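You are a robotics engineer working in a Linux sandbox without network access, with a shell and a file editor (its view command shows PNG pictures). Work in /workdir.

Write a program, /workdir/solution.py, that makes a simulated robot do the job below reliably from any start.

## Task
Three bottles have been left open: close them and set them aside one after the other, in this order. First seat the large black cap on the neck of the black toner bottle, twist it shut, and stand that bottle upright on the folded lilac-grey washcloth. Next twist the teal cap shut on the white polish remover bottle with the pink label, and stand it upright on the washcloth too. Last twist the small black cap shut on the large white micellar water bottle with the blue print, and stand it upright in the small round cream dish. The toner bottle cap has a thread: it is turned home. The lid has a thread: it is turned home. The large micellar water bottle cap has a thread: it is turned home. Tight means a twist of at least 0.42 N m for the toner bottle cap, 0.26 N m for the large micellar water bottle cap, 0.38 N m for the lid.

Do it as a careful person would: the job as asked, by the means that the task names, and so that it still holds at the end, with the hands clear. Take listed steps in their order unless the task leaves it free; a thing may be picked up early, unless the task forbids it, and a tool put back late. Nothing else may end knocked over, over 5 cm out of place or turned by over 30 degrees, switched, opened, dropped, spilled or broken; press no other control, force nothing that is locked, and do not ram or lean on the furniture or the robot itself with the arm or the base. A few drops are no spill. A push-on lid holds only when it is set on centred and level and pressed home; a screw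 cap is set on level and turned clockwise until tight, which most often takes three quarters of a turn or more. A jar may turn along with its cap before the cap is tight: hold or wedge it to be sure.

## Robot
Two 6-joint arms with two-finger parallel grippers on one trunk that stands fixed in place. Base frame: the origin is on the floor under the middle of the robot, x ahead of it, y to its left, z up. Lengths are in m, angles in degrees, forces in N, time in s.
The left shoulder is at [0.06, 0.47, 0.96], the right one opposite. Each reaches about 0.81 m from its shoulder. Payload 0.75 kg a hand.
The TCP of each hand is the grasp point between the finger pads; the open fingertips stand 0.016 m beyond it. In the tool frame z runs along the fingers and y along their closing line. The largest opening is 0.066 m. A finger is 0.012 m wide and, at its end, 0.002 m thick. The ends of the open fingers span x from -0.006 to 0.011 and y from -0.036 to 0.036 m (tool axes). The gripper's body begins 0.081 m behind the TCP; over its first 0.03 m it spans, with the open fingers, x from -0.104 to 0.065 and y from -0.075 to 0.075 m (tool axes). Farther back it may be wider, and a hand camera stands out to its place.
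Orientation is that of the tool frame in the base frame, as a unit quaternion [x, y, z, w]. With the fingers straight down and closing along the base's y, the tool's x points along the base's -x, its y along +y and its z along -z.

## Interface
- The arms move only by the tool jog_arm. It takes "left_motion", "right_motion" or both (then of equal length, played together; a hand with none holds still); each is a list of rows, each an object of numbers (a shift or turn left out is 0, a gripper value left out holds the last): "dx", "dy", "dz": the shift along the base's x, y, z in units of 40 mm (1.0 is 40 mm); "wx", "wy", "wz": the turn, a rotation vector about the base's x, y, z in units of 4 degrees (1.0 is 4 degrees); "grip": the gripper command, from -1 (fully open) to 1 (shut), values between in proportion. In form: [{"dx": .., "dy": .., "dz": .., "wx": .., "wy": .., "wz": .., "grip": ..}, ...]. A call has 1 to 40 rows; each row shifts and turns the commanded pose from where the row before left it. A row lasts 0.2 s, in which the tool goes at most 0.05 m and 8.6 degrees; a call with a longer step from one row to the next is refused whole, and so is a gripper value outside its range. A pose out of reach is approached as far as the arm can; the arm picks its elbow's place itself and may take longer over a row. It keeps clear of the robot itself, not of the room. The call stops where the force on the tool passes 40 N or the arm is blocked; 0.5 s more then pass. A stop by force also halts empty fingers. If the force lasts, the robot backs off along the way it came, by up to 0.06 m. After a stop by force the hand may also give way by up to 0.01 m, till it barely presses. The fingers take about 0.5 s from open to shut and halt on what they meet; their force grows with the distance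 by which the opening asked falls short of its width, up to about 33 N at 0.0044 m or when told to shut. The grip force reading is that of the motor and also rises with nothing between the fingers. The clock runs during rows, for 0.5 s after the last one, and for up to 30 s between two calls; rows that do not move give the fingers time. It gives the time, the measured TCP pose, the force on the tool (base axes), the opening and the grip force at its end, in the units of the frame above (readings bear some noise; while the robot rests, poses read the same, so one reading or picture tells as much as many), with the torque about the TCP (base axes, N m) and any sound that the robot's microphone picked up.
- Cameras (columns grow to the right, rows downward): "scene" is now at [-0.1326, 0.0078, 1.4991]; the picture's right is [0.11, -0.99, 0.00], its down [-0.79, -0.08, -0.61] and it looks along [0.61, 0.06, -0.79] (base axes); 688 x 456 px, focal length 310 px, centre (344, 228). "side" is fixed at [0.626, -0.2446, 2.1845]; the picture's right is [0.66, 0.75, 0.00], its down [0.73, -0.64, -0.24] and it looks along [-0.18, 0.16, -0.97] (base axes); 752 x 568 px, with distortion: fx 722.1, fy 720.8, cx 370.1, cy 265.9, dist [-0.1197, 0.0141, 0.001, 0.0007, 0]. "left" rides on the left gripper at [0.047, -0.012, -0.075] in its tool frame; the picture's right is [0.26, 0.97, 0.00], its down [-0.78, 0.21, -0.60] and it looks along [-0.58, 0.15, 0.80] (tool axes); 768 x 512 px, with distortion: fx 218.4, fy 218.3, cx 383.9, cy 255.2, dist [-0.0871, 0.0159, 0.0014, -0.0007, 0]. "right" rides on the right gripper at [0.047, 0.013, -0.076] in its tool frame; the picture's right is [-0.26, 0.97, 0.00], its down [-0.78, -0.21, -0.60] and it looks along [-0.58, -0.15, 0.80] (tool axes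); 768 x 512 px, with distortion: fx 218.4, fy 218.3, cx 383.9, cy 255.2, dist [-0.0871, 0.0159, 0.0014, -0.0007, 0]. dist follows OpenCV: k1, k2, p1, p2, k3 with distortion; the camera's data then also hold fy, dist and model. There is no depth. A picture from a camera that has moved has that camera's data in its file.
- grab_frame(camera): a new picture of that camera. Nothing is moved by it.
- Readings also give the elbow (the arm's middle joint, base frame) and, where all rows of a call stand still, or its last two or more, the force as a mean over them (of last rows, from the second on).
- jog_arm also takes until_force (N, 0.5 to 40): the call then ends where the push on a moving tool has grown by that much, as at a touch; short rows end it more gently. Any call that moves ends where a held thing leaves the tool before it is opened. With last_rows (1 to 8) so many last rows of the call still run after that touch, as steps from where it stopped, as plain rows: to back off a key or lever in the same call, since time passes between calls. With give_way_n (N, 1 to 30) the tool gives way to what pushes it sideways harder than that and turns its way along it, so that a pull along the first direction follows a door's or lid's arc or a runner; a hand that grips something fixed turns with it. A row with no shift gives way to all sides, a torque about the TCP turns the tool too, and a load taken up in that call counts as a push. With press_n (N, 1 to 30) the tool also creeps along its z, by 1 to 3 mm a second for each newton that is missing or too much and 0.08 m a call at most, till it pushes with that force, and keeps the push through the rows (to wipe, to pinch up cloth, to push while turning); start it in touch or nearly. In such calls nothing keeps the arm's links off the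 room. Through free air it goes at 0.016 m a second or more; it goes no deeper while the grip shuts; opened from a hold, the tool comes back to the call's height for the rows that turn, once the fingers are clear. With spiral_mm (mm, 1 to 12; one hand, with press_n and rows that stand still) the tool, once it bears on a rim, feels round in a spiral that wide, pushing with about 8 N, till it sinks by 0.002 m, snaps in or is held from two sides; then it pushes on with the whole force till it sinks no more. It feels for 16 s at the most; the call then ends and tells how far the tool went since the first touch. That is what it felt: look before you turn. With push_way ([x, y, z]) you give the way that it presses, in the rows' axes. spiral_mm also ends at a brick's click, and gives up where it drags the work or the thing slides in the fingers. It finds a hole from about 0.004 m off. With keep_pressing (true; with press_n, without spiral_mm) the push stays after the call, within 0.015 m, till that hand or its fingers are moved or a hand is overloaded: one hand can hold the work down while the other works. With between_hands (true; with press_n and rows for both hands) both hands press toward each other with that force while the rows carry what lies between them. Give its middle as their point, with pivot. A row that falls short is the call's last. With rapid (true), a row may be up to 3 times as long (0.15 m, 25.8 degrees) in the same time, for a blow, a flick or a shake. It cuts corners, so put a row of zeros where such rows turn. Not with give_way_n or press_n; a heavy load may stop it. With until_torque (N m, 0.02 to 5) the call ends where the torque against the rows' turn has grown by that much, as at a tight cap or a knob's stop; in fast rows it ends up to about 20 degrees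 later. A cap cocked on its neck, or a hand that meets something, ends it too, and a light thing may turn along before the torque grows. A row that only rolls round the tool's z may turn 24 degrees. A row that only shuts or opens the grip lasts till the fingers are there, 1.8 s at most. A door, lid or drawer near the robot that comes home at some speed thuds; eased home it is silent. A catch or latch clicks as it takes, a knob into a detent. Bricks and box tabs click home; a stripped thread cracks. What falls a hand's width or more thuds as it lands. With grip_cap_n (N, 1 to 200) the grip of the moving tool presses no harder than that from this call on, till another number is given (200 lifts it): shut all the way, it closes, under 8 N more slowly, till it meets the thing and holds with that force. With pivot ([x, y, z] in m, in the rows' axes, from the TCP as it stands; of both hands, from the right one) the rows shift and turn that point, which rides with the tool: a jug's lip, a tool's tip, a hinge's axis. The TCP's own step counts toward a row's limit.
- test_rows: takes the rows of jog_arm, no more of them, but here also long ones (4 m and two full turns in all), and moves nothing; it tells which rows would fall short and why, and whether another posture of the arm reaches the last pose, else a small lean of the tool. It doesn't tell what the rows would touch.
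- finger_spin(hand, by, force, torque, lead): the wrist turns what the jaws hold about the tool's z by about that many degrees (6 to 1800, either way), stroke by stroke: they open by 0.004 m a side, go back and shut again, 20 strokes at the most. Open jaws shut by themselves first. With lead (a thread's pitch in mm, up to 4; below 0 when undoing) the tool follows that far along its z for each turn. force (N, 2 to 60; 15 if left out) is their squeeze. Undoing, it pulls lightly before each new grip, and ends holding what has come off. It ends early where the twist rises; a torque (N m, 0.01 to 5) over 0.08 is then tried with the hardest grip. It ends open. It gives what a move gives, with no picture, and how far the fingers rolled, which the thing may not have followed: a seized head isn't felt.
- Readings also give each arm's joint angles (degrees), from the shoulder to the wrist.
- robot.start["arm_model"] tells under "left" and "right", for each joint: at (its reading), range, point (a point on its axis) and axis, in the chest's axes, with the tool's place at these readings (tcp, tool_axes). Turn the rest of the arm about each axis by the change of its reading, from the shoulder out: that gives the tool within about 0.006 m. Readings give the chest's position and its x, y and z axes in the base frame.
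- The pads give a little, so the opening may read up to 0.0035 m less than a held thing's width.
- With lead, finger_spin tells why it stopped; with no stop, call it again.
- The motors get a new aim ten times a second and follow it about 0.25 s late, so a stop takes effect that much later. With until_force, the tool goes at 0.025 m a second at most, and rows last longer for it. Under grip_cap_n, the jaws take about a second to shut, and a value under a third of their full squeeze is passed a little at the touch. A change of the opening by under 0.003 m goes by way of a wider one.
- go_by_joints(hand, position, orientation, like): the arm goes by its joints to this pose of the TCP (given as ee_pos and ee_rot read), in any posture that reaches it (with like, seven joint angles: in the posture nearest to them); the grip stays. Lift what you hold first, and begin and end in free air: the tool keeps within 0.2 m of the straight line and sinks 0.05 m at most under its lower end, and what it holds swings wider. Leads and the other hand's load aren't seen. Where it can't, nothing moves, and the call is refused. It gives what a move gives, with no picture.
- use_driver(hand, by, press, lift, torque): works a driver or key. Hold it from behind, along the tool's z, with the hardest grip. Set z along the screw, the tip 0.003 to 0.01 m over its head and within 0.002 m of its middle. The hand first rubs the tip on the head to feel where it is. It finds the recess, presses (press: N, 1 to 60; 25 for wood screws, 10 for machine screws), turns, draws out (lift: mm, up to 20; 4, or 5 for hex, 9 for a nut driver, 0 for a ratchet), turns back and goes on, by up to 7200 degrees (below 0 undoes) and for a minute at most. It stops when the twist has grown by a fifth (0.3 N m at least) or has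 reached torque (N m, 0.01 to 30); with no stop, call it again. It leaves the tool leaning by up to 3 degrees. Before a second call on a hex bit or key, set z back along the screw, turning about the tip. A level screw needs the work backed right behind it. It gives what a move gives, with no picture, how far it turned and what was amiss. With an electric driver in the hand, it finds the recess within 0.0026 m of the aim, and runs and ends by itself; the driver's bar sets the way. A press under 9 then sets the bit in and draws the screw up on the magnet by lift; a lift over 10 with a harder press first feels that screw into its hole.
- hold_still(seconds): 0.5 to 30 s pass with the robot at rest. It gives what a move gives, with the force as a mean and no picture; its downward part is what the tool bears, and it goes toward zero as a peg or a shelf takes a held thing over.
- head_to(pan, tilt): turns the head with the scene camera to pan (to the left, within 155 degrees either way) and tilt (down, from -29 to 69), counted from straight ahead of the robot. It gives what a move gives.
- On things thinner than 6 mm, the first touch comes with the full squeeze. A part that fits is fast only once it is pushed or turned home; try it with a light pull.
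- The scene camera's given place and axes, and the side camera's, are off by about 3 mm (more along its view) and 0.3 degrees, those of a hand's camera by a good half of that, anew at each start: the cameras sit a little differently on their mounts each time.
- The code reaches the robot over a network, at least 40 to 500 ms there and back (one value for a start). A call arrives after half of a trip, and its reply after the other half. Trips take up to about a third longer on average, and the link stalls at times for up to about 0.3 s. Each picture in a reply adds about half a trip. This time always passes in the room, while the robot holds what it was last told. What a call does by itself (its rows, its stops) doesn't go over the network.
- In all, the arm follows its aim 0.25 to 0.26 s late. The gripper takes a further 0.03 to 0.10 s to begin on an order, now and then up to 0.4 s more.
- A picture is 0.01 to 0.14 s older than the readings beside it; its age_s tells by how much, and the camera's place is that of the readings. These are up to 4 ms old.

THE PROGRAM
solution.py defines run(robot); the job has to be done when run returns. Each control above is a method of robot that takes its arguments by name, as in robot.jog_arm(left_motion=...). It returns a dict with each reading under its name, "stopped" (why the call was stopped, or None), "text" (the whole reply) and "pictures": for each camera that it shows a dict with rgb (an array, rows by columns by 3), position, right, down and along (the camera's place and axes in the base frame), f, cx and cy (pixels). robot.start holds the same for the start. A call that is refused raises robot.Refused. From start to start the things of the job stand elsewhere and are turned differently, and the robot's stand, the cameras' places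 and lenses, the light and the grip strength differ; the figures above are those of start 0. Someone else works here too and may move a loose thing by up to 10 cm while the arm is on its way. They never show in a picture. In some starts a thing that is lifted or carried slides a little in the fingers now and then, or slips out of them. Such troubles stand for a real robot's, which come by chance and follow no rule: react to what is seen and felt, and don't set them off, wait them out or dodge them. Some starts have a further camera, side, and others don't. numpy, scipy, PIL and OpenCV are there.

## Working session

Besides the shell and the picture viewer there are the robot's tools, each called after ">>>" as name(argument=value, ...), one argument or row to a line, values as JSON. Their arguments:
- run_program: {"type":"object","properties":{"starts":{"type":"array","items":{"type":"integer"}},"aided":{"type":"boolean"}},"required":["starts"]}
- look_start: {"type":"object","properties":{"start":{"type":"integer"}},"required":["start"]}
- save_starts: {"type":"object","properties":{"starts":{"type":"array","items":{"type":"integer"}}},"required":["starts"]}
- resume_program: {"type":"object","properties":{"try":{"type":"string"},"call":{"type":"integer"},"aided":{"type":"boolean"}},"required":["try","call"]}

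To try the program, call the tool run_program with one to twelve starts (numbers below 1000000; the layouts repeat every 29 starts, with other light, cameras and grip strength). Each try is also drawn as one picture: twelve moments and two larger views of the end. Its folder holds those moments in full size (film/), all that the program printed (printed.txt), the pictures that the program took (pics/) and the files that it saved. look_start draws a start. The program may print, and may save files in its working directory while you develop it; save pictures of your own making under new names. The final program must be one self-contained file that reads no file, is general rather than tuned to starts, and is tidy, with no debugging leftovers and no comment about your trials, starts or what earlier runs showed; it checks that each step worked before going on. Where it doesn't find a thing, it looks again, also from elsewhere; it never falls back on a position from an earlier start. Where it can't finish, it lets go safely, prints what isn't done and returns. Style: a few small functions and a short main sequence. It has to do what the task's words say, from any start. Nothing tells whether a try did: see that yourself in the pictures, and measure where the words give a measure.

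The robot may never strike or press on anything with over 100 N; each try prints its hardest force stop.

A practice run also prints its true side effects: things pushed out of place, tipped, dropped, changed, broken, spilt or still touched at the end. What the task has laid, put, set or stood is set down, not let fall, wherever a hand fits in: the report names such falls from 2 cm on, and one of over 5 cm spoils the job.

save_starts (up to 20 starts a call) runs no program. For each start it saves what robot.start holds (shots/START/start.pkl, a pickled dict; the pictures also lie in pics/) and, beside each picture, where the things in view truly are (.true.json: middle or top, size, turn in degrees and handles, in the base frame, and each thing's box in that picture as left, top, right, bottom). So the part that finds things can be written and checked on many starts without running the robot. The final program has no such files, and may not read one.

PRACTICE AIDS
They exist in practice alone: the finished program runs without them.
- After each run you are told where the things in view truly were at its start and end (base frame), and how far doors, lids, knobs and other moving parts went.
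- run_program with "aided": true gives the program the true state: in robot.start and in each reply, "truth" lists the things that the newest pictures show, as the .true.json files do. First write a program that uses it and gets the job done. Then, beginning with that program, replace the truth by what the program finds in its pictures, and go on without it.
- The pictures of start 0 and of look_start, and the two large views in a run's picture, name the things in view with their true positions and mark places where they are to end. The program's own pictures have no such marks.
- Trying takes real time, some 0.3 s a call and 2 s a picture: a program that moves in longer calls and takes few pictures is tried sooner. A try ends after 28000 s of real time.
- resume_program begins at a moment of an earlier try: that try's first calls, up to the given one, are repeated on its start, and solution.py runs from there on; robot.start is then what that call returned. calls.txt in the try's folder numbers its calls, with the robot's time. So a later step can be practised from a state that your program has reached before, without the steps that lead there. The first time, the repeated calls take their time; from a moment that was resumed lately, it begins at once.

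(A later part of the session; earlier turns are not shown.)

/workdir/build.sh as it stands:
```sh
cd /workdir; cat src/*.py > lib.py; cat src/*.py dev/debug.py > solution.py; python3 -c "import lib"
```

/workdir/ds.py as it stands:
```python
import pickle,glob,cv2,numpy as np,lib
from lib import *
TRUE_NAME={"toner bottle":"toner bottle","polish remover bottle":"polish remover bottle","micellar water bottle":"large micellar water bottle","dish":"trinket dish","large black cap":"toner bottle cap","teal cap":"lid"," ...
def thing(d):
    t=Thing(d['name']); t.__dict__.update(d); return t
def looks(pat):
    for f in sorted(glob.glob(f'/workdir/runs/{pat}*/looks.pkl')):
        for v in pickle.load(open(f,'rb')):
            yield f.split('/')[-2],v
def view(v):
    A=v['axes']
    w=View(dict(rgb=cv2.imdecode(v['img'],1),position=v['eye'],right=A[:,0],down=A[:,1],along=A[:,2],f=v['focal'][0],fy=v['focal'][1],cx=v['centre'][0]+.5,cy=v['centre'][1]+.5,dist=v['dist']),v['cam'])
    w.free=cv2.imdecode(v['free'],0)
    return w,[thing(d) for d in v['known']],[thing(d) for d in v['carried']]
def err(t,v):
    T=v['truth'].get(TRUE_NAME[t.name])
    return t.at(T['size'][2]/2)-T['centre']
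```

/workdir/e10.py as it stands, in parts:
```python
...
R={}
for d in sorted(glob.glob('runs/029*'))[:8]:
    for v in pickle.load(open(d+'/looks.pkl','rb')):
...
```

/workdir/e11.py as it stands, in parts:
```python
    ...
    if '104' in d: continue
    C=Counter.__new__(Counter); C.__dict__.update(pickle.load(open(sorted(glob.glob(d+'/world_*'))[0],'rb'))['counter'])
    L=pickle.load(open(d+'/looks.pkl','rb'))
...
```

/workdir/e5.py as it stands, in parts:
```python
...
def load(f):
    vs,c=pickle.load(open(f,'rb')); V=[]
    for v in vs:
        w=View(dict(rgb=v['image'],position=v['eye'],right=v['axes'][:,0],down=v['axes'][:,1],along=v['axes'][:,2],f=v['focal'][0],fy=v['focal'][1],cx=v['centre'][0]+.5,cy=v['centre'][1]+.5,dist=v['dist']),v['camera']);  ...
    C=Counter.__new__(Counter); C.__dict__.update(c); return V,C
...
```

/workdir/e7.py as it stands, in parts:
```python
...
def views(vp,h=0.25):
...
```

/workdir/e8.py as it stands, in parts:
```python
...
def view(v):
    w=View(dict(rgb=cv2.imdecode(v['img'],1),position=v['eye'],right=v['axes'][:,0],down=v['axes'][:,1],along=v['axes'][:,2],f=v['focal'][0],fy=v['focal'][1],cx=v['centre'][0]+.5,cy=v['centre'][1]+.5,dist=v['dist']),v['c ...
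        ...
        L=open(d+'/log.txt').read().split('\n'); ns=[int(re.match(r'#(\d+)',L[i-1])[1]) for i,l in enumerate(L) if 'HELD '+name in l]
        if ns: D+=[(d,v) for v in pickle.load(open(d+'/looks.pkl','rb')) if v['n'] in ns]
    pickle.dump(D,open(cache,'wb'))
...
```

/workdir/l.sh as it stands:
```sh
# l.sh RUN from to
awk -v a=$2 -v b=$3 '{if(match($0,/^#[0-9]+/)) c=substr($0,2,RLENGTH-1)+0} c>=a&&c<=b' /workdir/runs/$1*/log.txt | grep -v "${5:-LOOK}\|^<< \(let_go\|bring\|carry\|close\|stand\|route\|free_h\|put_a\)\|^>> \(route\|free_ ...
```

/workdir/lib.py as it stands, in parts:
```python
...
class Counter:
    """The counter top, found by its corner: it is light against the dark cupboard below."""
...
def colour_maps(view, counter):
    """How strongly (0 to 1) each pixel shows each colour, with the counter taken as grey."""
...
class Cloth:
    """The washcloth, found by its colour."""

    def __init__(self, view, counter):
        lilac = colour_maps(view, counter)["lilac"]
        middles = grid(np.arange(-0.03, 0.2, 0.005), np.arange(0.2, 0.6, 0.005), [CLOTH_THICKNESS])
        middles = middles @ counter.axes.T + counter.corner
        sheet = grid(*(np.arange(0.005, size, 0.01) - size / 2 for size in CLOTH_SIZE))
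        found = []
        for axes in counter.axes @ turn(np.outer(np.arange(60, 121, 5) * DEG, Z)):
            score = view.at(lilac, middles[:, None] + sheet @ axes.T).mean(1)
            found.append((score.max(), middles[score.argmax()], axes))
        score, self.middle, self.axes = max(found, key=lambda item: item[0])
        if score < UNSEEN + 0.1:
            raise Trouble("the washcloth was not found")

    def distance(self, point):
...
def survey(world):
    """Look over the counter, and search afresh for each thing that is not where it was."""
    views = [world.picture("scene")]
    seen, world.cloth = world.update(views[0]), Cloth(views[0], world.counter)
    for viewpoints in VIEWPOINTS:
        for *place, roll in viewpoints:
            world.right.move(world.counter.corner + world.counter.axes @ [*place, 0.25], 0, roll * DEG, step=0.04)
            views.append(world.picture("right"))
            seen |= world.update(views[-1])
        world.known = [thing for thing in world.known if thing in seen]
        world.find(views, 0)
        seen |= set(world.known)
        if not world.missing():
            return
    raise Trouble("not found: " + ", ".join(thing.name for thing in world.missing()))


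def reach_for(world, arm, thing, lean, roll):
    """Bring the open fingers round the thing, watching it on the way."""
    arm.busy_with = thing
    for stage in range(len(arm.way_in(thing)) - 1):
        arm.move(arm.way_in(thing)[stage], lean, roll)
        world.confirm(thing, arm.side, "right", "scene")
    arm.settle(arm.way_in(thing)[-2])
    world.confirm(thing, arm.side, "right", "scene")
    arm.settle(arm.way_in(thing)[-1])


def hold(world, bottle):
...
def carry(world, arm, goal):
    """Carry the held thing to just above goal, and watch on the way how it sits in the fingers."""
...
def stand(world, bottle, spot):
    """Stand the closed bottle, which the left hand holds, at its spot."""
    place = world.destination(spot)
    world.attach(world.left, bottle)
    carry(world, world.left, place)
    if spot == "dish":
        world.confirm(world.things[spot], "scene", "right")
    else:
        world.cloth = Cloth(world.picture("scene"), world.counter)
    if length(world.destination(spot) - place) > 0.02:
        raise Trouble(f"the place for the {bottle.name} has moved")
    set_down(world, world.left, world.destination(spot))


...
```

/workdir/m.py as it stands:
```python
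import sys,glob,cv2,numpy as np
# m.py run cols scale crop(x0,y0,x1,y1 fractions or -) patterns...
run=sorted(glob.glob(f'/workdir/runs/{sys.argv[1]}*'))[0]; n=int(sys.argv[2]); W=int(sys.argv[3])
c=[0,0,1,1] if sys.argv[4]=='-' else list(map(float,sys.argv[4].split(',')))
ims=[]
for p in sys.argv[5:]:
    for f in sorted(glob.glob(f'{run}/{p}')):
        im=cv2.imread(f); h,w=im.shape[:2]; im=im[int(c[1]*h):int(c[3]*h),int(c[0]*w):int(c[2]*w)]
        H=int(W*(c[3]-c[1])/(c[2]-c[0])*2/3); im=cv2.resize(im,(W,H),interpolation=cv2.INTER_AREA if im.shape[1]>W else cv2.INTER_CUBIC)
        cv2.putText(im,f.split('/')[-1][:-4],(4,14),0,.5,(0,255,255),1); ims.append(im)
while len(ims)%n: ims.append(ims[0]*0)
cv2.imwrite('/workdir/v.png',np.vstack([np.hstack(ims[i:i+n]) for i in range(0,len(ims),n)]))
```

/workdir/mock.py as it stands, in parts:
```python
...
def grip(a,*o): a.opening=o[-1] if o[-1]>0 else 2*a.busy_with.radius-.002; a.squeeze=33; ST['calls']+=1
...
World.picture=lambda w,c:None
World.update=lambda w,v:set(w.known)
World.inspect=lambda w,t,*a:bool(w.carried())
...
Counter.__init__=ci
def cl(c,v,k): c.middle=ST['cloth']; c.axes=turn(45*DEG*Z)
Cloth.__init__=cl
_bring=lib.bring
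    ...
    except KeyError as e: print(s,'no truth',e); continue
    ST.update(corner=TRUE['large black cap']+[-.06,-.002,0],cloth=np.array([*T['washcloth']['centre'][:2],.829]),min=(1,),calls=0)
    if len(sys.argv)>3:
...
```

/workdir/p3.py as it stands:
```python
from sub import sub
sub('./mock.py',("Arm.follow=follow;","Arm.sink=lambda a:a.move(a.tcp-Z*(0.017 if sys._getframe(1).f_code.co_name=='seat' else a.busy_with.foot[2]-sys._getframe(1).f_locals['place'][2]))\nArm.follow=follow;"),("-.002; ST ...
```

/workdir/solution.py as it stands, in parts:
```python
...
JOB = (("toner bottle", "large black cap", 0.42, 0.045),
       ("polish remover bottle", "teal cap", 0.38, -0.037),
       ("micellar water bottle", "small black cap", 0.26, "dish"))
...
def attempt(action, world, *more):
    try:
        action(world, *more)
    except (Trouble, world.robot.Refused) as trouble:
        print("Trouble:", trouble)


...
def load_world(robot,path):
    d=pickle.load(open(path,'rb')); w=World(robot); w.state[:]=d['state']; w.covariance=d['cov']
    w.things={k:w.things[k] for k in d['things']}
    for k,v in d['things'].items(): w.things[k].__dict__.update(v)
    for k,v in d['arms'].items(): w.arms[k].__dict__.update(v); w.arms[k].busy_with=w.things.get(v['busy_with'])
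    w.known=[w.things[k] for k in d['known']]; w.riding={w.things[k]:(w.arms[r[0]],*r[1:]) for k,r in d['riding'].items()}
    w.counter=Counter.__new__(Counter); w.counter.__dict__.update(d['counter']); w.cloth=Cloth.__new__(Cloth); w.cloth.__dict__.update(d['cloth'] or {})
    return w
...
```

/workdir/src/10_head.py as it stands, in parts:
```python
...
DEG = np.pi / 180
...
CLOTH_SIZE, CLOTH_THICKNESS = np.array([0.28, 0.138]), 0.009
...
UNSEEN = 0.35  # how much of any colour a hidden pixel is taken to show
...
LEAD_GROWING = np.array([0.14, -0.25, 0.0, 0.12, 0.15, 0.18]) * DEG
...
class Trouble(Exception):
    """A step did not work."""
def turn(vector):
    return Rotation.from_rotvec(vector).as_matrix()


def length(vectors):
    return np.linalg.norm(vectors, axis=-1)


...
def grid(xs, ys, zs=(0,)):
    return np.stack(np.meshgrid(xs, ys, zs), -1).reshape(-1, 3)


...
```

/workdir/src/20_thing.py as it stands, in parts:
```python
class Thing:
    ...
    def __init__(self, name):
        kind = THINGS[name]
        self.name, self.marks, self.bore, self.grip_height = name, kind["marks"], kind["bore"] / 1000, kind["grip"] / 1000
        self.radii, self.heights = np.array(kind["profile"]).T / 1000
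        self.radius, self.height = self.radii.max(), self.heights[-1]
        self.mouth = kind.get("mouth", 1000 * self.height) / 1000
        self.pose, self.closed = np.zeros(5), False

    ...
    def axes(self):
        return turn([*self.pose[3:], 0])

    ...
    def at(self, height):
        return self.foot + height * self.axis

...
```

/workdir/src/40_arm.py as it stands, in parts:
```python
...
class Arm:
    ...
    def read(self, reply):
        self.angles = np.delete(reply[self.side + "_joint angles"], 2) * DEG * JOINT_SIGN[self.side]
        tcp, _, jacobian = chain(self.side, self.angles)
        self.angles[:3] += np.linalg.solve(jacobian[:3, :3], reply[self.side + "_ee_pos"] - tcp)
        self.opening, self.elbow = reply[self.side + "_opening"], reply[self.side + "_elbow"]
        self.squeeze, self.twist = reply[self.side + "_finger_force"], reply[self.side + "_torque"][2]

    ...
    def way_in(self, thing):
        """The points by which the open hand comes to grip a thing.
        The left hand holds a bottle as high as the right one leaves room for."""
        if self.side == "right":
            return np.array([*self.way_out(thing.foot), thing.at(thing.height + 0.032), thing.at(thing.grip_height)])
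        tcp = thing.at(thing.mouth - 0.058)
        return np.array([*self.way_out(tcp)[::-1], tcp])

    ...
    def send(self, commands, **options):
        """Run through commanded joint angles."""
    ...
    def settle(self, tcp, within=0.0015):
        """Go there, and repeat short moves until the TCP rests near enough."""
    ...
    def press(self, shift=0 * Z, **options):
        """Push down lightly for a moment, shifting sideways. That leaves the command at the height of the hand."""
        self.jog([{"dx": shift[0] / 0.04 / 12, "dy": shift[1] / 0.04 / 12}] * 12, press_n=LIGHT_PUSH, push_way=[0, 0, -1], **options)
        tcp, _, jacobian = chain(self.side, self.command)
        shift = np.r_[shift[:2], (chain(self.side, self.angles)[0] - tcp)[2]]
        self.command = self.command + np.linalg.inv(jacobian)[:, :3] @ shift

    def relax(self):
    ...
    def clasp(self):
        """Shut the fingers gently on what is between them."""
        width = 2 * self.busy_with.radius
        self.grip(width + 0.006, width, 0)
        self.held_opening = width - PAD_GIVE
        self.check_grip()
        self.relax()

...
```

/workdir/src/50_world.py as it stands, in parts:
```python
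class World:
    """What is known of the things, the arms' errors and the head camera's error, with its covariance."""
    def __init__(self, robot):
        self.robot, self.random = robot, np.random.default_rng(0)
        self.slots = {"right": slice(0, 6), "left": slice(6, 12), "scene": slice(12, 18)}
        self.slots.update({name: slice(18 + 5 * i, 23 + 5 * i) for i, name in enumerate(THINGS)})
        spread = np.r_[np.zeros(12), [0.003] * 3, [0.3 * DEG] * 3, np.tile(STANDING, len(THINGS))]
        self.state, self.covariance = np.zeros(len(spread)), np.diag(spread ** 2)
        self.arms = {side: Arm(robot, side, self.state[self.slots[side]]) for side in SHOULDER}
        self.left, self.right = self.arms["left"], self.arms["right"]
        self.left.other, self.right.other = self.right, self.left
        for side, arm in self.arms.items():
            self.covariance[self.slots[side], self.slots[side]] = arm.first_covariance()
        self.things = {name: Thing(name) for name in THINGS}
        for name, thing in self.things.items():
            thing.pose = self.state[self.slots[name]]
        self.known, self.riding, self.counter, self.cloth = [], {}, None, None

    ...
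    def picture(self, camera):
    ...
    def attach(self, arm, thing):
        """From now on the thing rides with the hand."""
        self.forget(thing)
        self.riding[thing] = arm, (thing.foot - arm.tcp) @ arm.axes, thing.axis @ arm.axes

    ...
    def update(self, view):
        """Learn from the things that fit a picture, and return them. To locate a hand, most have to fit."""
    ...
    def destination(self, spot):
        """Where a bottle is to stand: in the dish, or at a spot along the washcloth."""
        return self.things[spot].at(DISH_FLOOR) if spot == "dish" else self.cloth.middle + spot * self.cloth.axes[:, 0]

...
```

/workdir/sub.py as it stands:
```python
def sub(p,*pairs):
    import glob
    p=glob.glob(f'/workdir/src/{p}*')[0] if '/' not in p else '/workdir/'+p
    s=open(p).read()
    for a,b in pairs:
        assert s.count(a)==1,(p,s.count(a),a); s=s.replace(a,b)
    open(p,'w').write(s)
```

```bash
cd /workdir; python3 r.py 030 | cut -c1-170; df -h . | tail -1
```

```text
030_start104 [+] 101>114 n5 T0.72 g33 | [+] 104>120 n6 T0.68 g32 | [S+] 107>124 n6 T0.53 g33 
     !! work_on #161 the left hand has no firm hold of the polish remover bottle
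      HELD polish remover bottle False 0.14 [126.5 -0.4 22. ] [-0.985 0.018 -0.173] foot [ 0.373 -0.1426 0.82 ] err[-5.9 10.9 -0.5] yaw 144 tilt 3 z[0.819, 0.956]
     !! work_on #235 the right hand has no firm hold of the micellar water bottle
030_start110 [+] 168>-167 n2 T0.04 g33 | [+] 100>112 n5 T0.74 g33 | [S+] 103>127 n8 T0.61 g33 | [S+] 103>112 n4 T0.54 g29 
     !! work_on #55 the large black cap did not screw home
030_start113 [+] 103>119 n6 T0.74 g33 | [+] 106>113 n4 T0.68 g33 | [S+] 101>110 n4 T0.49 g33 
     !! work_on #103 the place for the toner bottle has moved
     !! work_on #194 the right hand has no firm hold of the polish remover bottle
030_start114 [+] 101>109 n4 T0.66 g33 | [+] 103>107 n3 T0.62 g33 | [S+] 104>113 n4 T0.52 g33 
030_start115 [+] 102>110 n4 T0.67 g33 | [+] 103>123 n7 T0.70 g32 | [S+] 104>112 n4 T0.49 g33 
030_start116 [+] 103>115 n5 T0.70 g33 | [S+] 100>116 n6 T0.67 g33 | [+] 107>119 n5 T0.57 g33 
030_start117 [+] 102>118 n6 T0.69 g33 | [S+] 102>122 n7 T0.61 g33 | [+] 109>114 n3 T0.56 g33 
030_start118 [+] 99>116 n6 T0.70 g33 | [+] 101>114 n5 T0.67 g33 | [S+] 102>110 n4 T0.53 g33 
030_start119 [+] 104>111 n4 T0.66 g33 | [S+] 100>128 n9 T0.68 g30 | [+] 106>114 n4 T0.55 g33 
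030_start120 [+] 101>117 n6 T0.76 g33 | [+] 104>116 n5 T0.62 g32 | [+] 108>112 n3 T0.49 g33 
030_start121 [+] 100>111 n5 T0.72 g32 | [S+] 101>125 n8 T0.68 g31 | [S+] 107>124 n6 T0.54 g32 
     !! work_on #71 the place for the toner bottle has moved
      HELD polish remover bottle False 0.23 [17.7 0.2 81.2] [-0.213 -0.003 -0.977] foot [ 0.4972 -0.1435 0.8512] err[-5.5 -3.6 -5.4] yaw 150 tilt 1 z[0.856, 0.99]
      HELD polish remover bottle False 0.21 [17.7 0.2 81.2] [-0.213 -0.003 -0.977] foot [ 0.5025 -0.1408 0.8616] err[-5.2 -3.6 -4.9] yaw 150 tilt 1 z[0.866, 1.0]
      HELD micellar water bottle False 0.37 [-0.1 0.5 92.8] [ 0.019 0.009 -1. ] foot [ 0.4869 -0.2891 0.8611] err[-7.1 -2.2 -2.9] yaw 157 tilt 0 z[0.863, 0.998]
030_start122 [+] 104>119 n6 T0.67 g33 | [S+] 105>120 n6 T0.63 g33 | [+] 109>113 n3 T0.54 g33 
      HELD micellar water bottle False 0.13 [ 0.7 -0. 92.6] [-0.006 0. -1. ] foot [ 0.5333 -0.318 0.8504] err[-3.8 0.6 -2.6] yaw -107 tilt 1 z[0.852, 0.988]
      HELD micellar water bottle False 0.20 [ 0.7 -0. 92.6] [-0.006 0. -1. ] foot [ 0.5405 -0.3161 0.8607] err[-4.1 0.1 -3.3] yaw -107 tilt 1 z[0.864, 0.999]
/dev/vda        252G   12G   70G  15% /
```

```bash
cd /workdir && F='s/ F \[[^]]*\] T\S+//; s/ q \[[^]]*\]//'; for r in 121 122; do n=$(grep -B1 -m1 "HELD.*False" runs/030_start$r/log.txt | head -1 | sed -E 's/#([0-9]+).*/\1/'); sh l.sh 030_start$r $((n-7)) $((n+5)) 200 | sed -E "$F"; done; sh l.sh 030_start110 48 56 220; python3 m.py 030_start121 2 700 "0.2,0.0,0.8,0.7" 'fit_14[0-9]_right*'
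```

```text
#147 264s R1 p [.5037 -.1315 .9781] o .0661 .1 miss [.1 -.9 .5]
#149 268s R10 p [.5032 -.1289 .9086] o .0661 .1 miss [-.1 1.7 5.2]
#150 269s R1 p [.5037 -.1311 .9035] o .0661 .0 miss [.4 -.5 .2]
#151 271s R4g p [.5033 -.1322 .8989] o .0461 32.0
#152 272s R2 p [.5032 -.1321 .899] o .0461 31.7 miss [-.1 .1 .1]
<< pick_up #152 | pol [.5017 -.1399 .8199] err[-4.3 -2. -.6] yaw 150 tilt 0 z[.82 .953]
>> carry #152 polish remover bottle
#153 274s R4 p [.5014 -.1336 .9346] o .0461 32.1 miss [-2.2 -1.3 -8.7]
 HELD polish remover bottle False .23 [17.7 .2 81.2] [-.213 -.003 -.977] foot [.4972 -.1435 .8512] err[-5.5 -3.6 -5.4] yaw 150 tilt 1 z[.856 .99]
#155 276s R1 p [.5053 -.1318 .9452] o .0461 32.3 miss [.6 -.1 1.6]
 HELD polish remover bottle False .21 [17.7 .2 81.2] [-.213 -.003 -.977] foot [.5025 -.1408 .8616] err[-5.2 -3.6 -4.9] yaw 150 tilt 1 z[.866 1.0]
#157 278s R4 p [.4638 -.1396 .9479] o .0461 31.9 miss [.9 1.1 4.3]
 HELD polish remover bottle True .50 [14. .2 81.5] [-.195 -. -.981] foot [.464 -.145 .8649] err[-2.8 -1. -3.6] yaw 151 tilt 1 z[.868 1.002]
#159 280s R4 p [.4209 -.152 .9457] o .0461 31.8 miss [1.1 -.2 2.7]


#209 373s R1 p [.5411 -.3149 .9828] o .0657 .1 miss [-.5 .5 -1.3]
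#211 376s R9 p [.5413 -.3147 .9147] o .0657 .1 miss [. .5 3.3]
#212 377s R1 p [.5413 -.315 .911] o .0657 .1 miss [. .2 -.4]
#213 379s R4g p [.5398 -.3158 .9083] o .0526 32.5
#214 380s R2 p [.5397 -.3158 .9084] o .0526 32.8 miss [-.1 . .1]
<< pick_up #214 | mic [.5403 -.3161 .82 ] err[-1.7 .9 . ] yaw -107 tilt 0 z[.82 .954]
>> carry #214 micellar water bottle
#215 382s R4 p [.5371 -.3163 .9413] o .0526 32.9 miss [-2.8 -.3 -9.6]
 HELD micellar water bottle False .13 [.7 -. 92.6] [-.006 . -1. ] foot [.5333 -.318 .8504] err[-3.8 .6 -2.6] yaw -107 tilt 1 z[.852 .988]
#217 384s R1 p [.5422 -.3148 .9517] o .0526 33.1 miss [.7 .4 .8]
 HELD micellar water bottle False .20 [.7 -. 92.6] [-.006 . -1. ] foot [.5405 -.3161 .8607] err[-4.1 .1 -3.3] yaw -107 tilt 1 z[.864 .999]
#219 387s R9 p [.4753 -.2361 .9555] o .0526 32.6 miss [1.6 -.9 4.5]
 HELD micellar water bottle True .51 [-2.7 -.4 91.2] [-.006 -.003 -1. ] foot [.4774 -.2354 .866 ] err[.3 1.1 -1. ] yaw -95 tilt 1 z[.867 1.002]
#221 391s R9 p [.4022 -.1546 .9524] o .0526 32.8 miss [-2.1 1.3 2.9]


 HELD large black cap True .67 [3.4 .9 36.6] [-.054 -.012 -.998] foot [.3666 -.1411 .9929] err[3.5 -1.1 1.9] yaw -29 tilt 3 z[.99 1.033]
#49 79s R2 p [.36 -.1422 1.0179] F [14.8 14.1 4.8] T.02 o .0372 33.2 q [1.1 88.5 -148.6] miss [1.7 .9 1. ]
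#50 80s R1 p [.3581 -.1431 1.0174] F [13.8 14.9 5.2] T.03 o .0372 33.7 q [1.1 88.2 -148.5] miss [-.2 -. .5]
>> feel_for_neck #50 toner bottle large black cap
#51 83s R12 PRESS p [.357 -.1436 1.004] F [11.8 10.3 11.1] T.03 o .0372 33.0 q [1.1 83.7 -148.5]
#52 86s R12 PRESS p [.3569 -.1437 1.004] F [9.0 6.7 8.0] T.06 o .0372 32.9 q [1.1 83.5 -148.5]
#53 89s R12 PRESS p [.3568 -.1437 1.004] F [6.8 4.2 6.8] T.05 o .0372 33.1 q [1.1 83.2 -148.5]
<< feel_for_neck #53 True | ton [.364 -.1428 .82 ] err[3.3 -1.5 -. ] yaw 55 tilt 0 z[.82 .976] | lar [.3641 -.1418 .9682] err[4.5 -1.3 1.1] yaw -29 tilt 7 z[.964 1.01]
<< seat #53 | ton [.364 -.1428 .82 ] err[3.3 -1.5 -. ] yaw 55 tilt 0 z[.82 .976] | lar [.3641 -.1418 .9682] err[4.5 -1.3 1.1] yaw -29 tilt 7 z[.964 1.01]
>> tighten #53 large black cap
#54 100s R40 press_n=4 until_torque=.15 p [.3578 -.1448 .9995] F [4.6 3.7 14.0] T.04 o .0372 32.6 q [.6 80.7 167.6]
#55 109s R40 p [.3562 -.1437 1.0013] F [4.4 4.0 18.8] T-.1 o .0372 32.9 q [1.1 80.9 -166.8]
!! tighten #55 the large black cap did not screw home
!! work_on #55 the large black cap did not screw home
>> free_hands #55
#56 110s R5 p [.3549 -.142 1.0313] F [-11.8 -12.2 -7.0] T.02 o .0372 33.0 q [1.2 91.3 -166.6] miss [-1.3 1.6 -8.1]
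>> put_away #56 toner bottle
>> let_go #56 toner bottle
```

```bash
cd /workdir && python3 - <<'EOF'
from sub import sub
sub('35',('''    def __init__(self, view, counter):
        lilac = colour_maps''','''    def __init__(self):
        self.middle, self.axes = 0 * Z, np.eye(3)

    def find(self, view, counter):
        """Tells whether it lies clearly elsewhere than it was thought to."""
        lilac = colour_maps'''),
('''        score, self.middle, self.axes = max(found, key=lambda item: item[0])
        if score < UNSEEN + 0.1:
            raise Trouble("the washcloth was not found")
''','''        score, middle, axes = max(found, key=lambda item: item[0])
        if self.middle.any() and score < view.at(lilac, self.middle + sheet @ self.axes.T).mean() + 0.06:
            return False
        if score < UNSEEN + 0.1:
            raise Trouble("the washcloth was not found")
        self.middle, self.axes = middle, axes
        return True
'''))
sub('50',("[], {}, None, None","[], {}, None, Cloth()"))
sub('70',('''    seen, world.cloth = world.update(views[0]), Cloth(views[0], world.counter)
''','''    world.cloth.find(views[0], world.counter)
    seen = world.update(views[0])
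'''),
('''    place = world.destination(spot)
    world.attach(world.left, bottle)
    carry(world, world.left, place)
''','''    world.attach(world.left, bottle)
    carry(world, world.left, world.destination(spot))
'''),
('''    else:
        world.cloth = Cloth(world.picture("scene"), world.counter)
    if length(world.destination(spot) - place) > 0.02:
        raise Trouble(f"the place for the {bottle.name} has moved")
''','''    elif world.cloth.find(world.picture("scene"), world.counter):
        raise Trouble("the washcloth has been moved")
'''),
('''"""Bring the open fingers round the thing, watching it on the way."""''','''"""Bring the fingers close round the thing, watching it on the way."""'''),
('''    arm.settle(arm.way_in(thing)[-1])
''','''    arm.settle(arm.way_in(thing)[-1])
    arm.grip(2 * thing.radius + 0.005)
'''))
sub('40',("self.grip(width + 0.006, width, 0)","self.grip(width, 0)"),
('''        """Push down lightly for a moment, shifting sideways. That leaves the command at the height of the hand."""
''','''        """Push down lightly for a moment, shifting sideways. That leaves the command at the height of the hand.
        The shoulder's slack is taken up first, or the hand would tilt."""
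        slack = LEAD_GROWING[1] - 0.5 * DEG - (self.command - self.angles)[1]
        if slack > 0:
            self.send([self.command + slack * np.eye(6)[1]])
'''))
sub('./mock.py',("c.axes=turn(45*DEG*Z)\nCloth.__init__=cl","c.axes=turn(45*DEG*Z)\nCloth.find=cl"),("World.update=lambda w,v:set(w.known)","World.update=World.check=lambda w,v:set(w.known)"))
EOF
sh build.sh; cat > e13.py <<'EOF'
from e8 import *
sheet = grid(*(np.arange(0.005, size, 0.01) - size / 2 for size in CLOTH_SIZE))
for d in sorted(glob.glob('runs/030*')+glob.glob('runs/029*')):
    W=pickle.load(open(sorted(glob.glob(d+'/world_*'))[1],'rb')); C=Counter.__new__(Counter); C.__dict__.update(W['counter']); m,a=W['cloth']['middle'],W['cloth']['axes']
    ns=[int(x) for x in re.findall(r'>> set_down #(\d+)|!! stand #(\d+)',open(d+'/log.txt').read()) for x in x if x]; o=[]
    L=[v for v in pickle.load(open(d+'/looks.pkl','rb')) if v['cam']=='scene']
    for v in [L[0]]+[v for v in L if v['n']+1 in ns][:2]+[L[-1]]:
        w=view(v); li=colour_maps(w,C)['lilac']; c=Cloth()
        try: c.find(w,C)
        except Trouble: o+=['nf']; continue
        s0=w.at(li,m+sheet@a.T).mean(); o+=[f'{s0:.2f}+{w.at(li,c.middle+sheet@c.axes.T).mean()-s0:.3f}']
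    print(d[5:],((m-L[0]['truth']['washcloth']['centre'])@a*1e3)[:2],*o)
EOF
python3 e13.py
```

```text
029_start101 [ 5.8 -2.3] 0.98+0.000 0.81+0.004 0.56+0.006 0.69+0.015
029_start102 [9.  0.8] 0.98+0.000 0.86+0.000 0.57+0.000 0.67+0.000
029_start103 [1.8 2.3] 0.99+0.000 0.74+0.006 0.55+0.001 0.69+0.004
029_start104 [ 1.8 -3.4] 0.98+0.000 0.79+0.012 0.55+0.007 0.62+0.000
029_start105 [14.9 -4.6] 0.97+0.000 0.78+0.025 0.51+0.032 0.63+0.018
029_start106 [-0. -5.] 0.97+0.000 0.82+0.004 0.56+0.006 0.68+0.017
029_start107 [1.3 2.2] 0.98+0.000 0.80+0.000 0.60+0.002 0.66+0.000
029_start108 [14.9 -4.6] 0.99+0.000 0.74+0.029 0.50+0.034 0.63+0.044
029_start109 [3.8 0.2] 0.97+0.000 0.81+0.009 0.54+0.026 0.58+0.056
029_start110 [-1.1 -0.8] 0.98+0.000 0.79+0.013 0.63+0.032 0.46+0.025
029_start111 [ 4.5 -1.7] 0.98+0.000 0.80+0.000 0.57+0.010 0.71+0.004
029_start112 [12.9  4.5] 0.91+0.000 0.76+0.022 0.51+0.024 0.59+0.007
030_start104 [ 1.8 -3.4] 0.98+0.000 0.80+0.007 0.56+0.010 0.66+0.003
030_start110 [-1.1 -0.8] 0.98+0.000 0.81+0.020 0.58+0.020 0.68+0.012
030_start113 [ 15.2 -10.2] 0.93+0.000 0.75+0.062 0.45+0.003 0.57+0.067
030_start114 [15.6 -3.9] 0.95+0.000 0.80+0.015 0.52+0.020 0.66+0.005
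030_start115 [11.1 -1.9] 0.99+0.000 0.82+0.012 0.59+0.013 0.68+0.006
030_start116 [9.7 0.6] 0.95+0.000 0.79+0.020 0.53+0.019 0.67+0.020
030_start117 [ 5.  -7.4] 0.97+0.000 0.76+0.028 0.53+0.020 0.58+0.056
030_start118 [5.8 3.3] 0.99+0.000 0.76+0.027 0.55+0.025 0.71+0.024
030_start119 [ 9.3 -4.9] 0.98+0.000 0.80+0.009 0.58+0.008 0.68+0.030
030_start120 [3.1 0.3] 0.99+0.000 nf 0.65+0.007
030_start121 [17.6 -1.6] 0.97+0.000 0.80+0.034 0.77+0.043 0.66+0.035
030_start122 [12.2  2.9] 0.98+0.000 0.83+0.016 0.57+0.018 0.63+0.012
```

```bash
cd /workdir && python3 - <<'EOF'
from sub import sub
sub('35',(".mean() + 0.06:",".mean() + 0.12:"))
EOF
sh build.sh; cat build.sh; cat >> solution.py <<'EOF'

def _run(robot):
    world=load_world(robot,'/workdir/runs/029_start104/world_291.pkl'); steps=list(JOB)
    for a in world.arms.values(): a.read(robot.start); a.held_opening=a.opening
    attempt(seat,world,world.things["micellar water bottle"],world.things["small black cap"])
    for _ in range(5):
        if steps: attempt(next_round, world, steps)
    attempt(free_hands, world); print(steps)
EOF
(timeout 570 python3 mock.py 0 28 1 > m1.txt 2>&1 & timeout 570 python3 mock.py 0 28 2 > m2.txt 2>&1; wait); cat m1.txt m2.txt | wc -l;  cat m1.txt m2.txt | grep -E "Trouble|\(-|Error" | cut -c1-260
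```

```text
cd /workdir; cat src/*.py > lib.py; cat src/*.py dev/debug.py > solution.py; python3 -c "import lib"
58
25 3s (0.009, 'right', 'ton', 'press') <tea[0.02  0.042]> l^60 tea>68(L24) [Trouble: there is no room to grip the teal cap] tea>68(L24) [Trouble: there is no room to grip the teal cap] tea>68(L24) [Trouble: there is no room to grip the teal cap] tea>68(L24) [T
21 20s (0.009, 'right', 'ton', 'press') <mic[0.013 0.068]> l^40 pol>118(L12) [Trouble: there is no room to grip the polish remover bottle] pol>118(L12) [Trouble: there is no room to grip the polish remover bottle] pol>118(L12) [Trouble: there is no room to gri
25 5s (-0.0, 'right', 'dis', 'settle') <sma[0.052 0.02 ]> l^60 tea>23(L12) r^40 pol>64(L24) r^40 l^40!3 sma>67(L24) r^40 mic>307(L0) r^40 l^60
26 8s (-0.002, 'right', 'mic', 'settle') <mic[0.025 0.041]> ton>25(L0) r^40 l^40 pol>113(L12) r^40 l^40 mic>157(L12) r^40 l^60
```

>>> resume_program(
  try="029_start104",
  call=291,
  aided=true,
)

```text
start 104: the program ran to its end; ended at 696 s after 115 calls; force stops 0; side effects: none; picture: runs/031_start104/film.png
truly, at the start (base frame, m): toner bottle middle [0.33, -0.103, 0.898], turned -82.0 degrees; washcloth middle [0.554, 0.212, 0.825], its own corners [[0.618, 0.357, 0.823], [0.403, 0.177, 0.823], [0.405, 0.171, 0.829], [0.62, 0.351, 0.829]], 53% lying open; polish remover bottle middle [0.457, -0.09, 0.886], turned 139.0 degrees; large micellar water bottle middle [0.472, -0.204, 0.887], turned 59.0 degrees; trinket dish middle [0.422, 0.037, 0.837], turned -45.0 degrees; toner bottle cap middle [0.269, -0.042, 0.84], turned -135.0 degrees; lid middle [0.311, 0.0, 0.829], turned -135.0 degrees; large micellar water bottle cap middle [0.361, -0.035,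 0.829], turned -135.0 degrees
truly, at the end (base frame, m): toner bottle middle [0.589, 0.237, 0.906], turned -47.0 degrees; washcloth middle [0.554, 0.212, 0.825], its own corners [[0.618, 0.357, 0.823], [0.403, 0.177, 0.823], [0.406, 0.171, 0.829], [0.62, 0.351, 0.829]], 53% lying open; polish remover bottle middle [0.523, 0.188, 0.895], turned -178.0 degrees; large micellar water bottle middle [0.372, 0.052, 0.892], turned 77.0 degrees; trinket dish middle [0.374, 0.054, 0.837], turned -45.0 degrees; toner bottle cap middle [0.589, 0.238, 0.99], turned 106.0 degrees; lid middle [0.523, 0.189, 0.956], turned 94.0 degrees; door knob middle [0.534, -0.555, 0.977], turned to -0.0 degrees (shut 0.0, open 50.0); large micellar water bottle cap middle [0.372, 0.052, 0.954], turned 88.0 degrees; room door middle [0.309, -0.781, 1.029], turned to 0.0 degrees (shut 0.0, open 92.0)
truly, parts that move: door knob turns from 0 (shut) to 50 (open) degrees: -0 at the start, -0 to -0 on the way, -0 at the end; room door turns from 0 (shut) to 92 (open) degrees: 0 at the start, 0 to 0 on the way, 0 at the end; cold tap turns from 0 (shut) to 120 (open) degrees: 0 at the start, 0 to 0 on the way, 0 at the end; hot tap turns from 0 (shut) to 120 (open) degrees: 0 at the start, 0 to 0 on the way, 0 at the end; floss box lid turns from 0 (shut) to 110 (open) degrees: -0 at the start, -0 to -0 on the way, -0 at the end
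Trouble: the dish has been moved
[]
```

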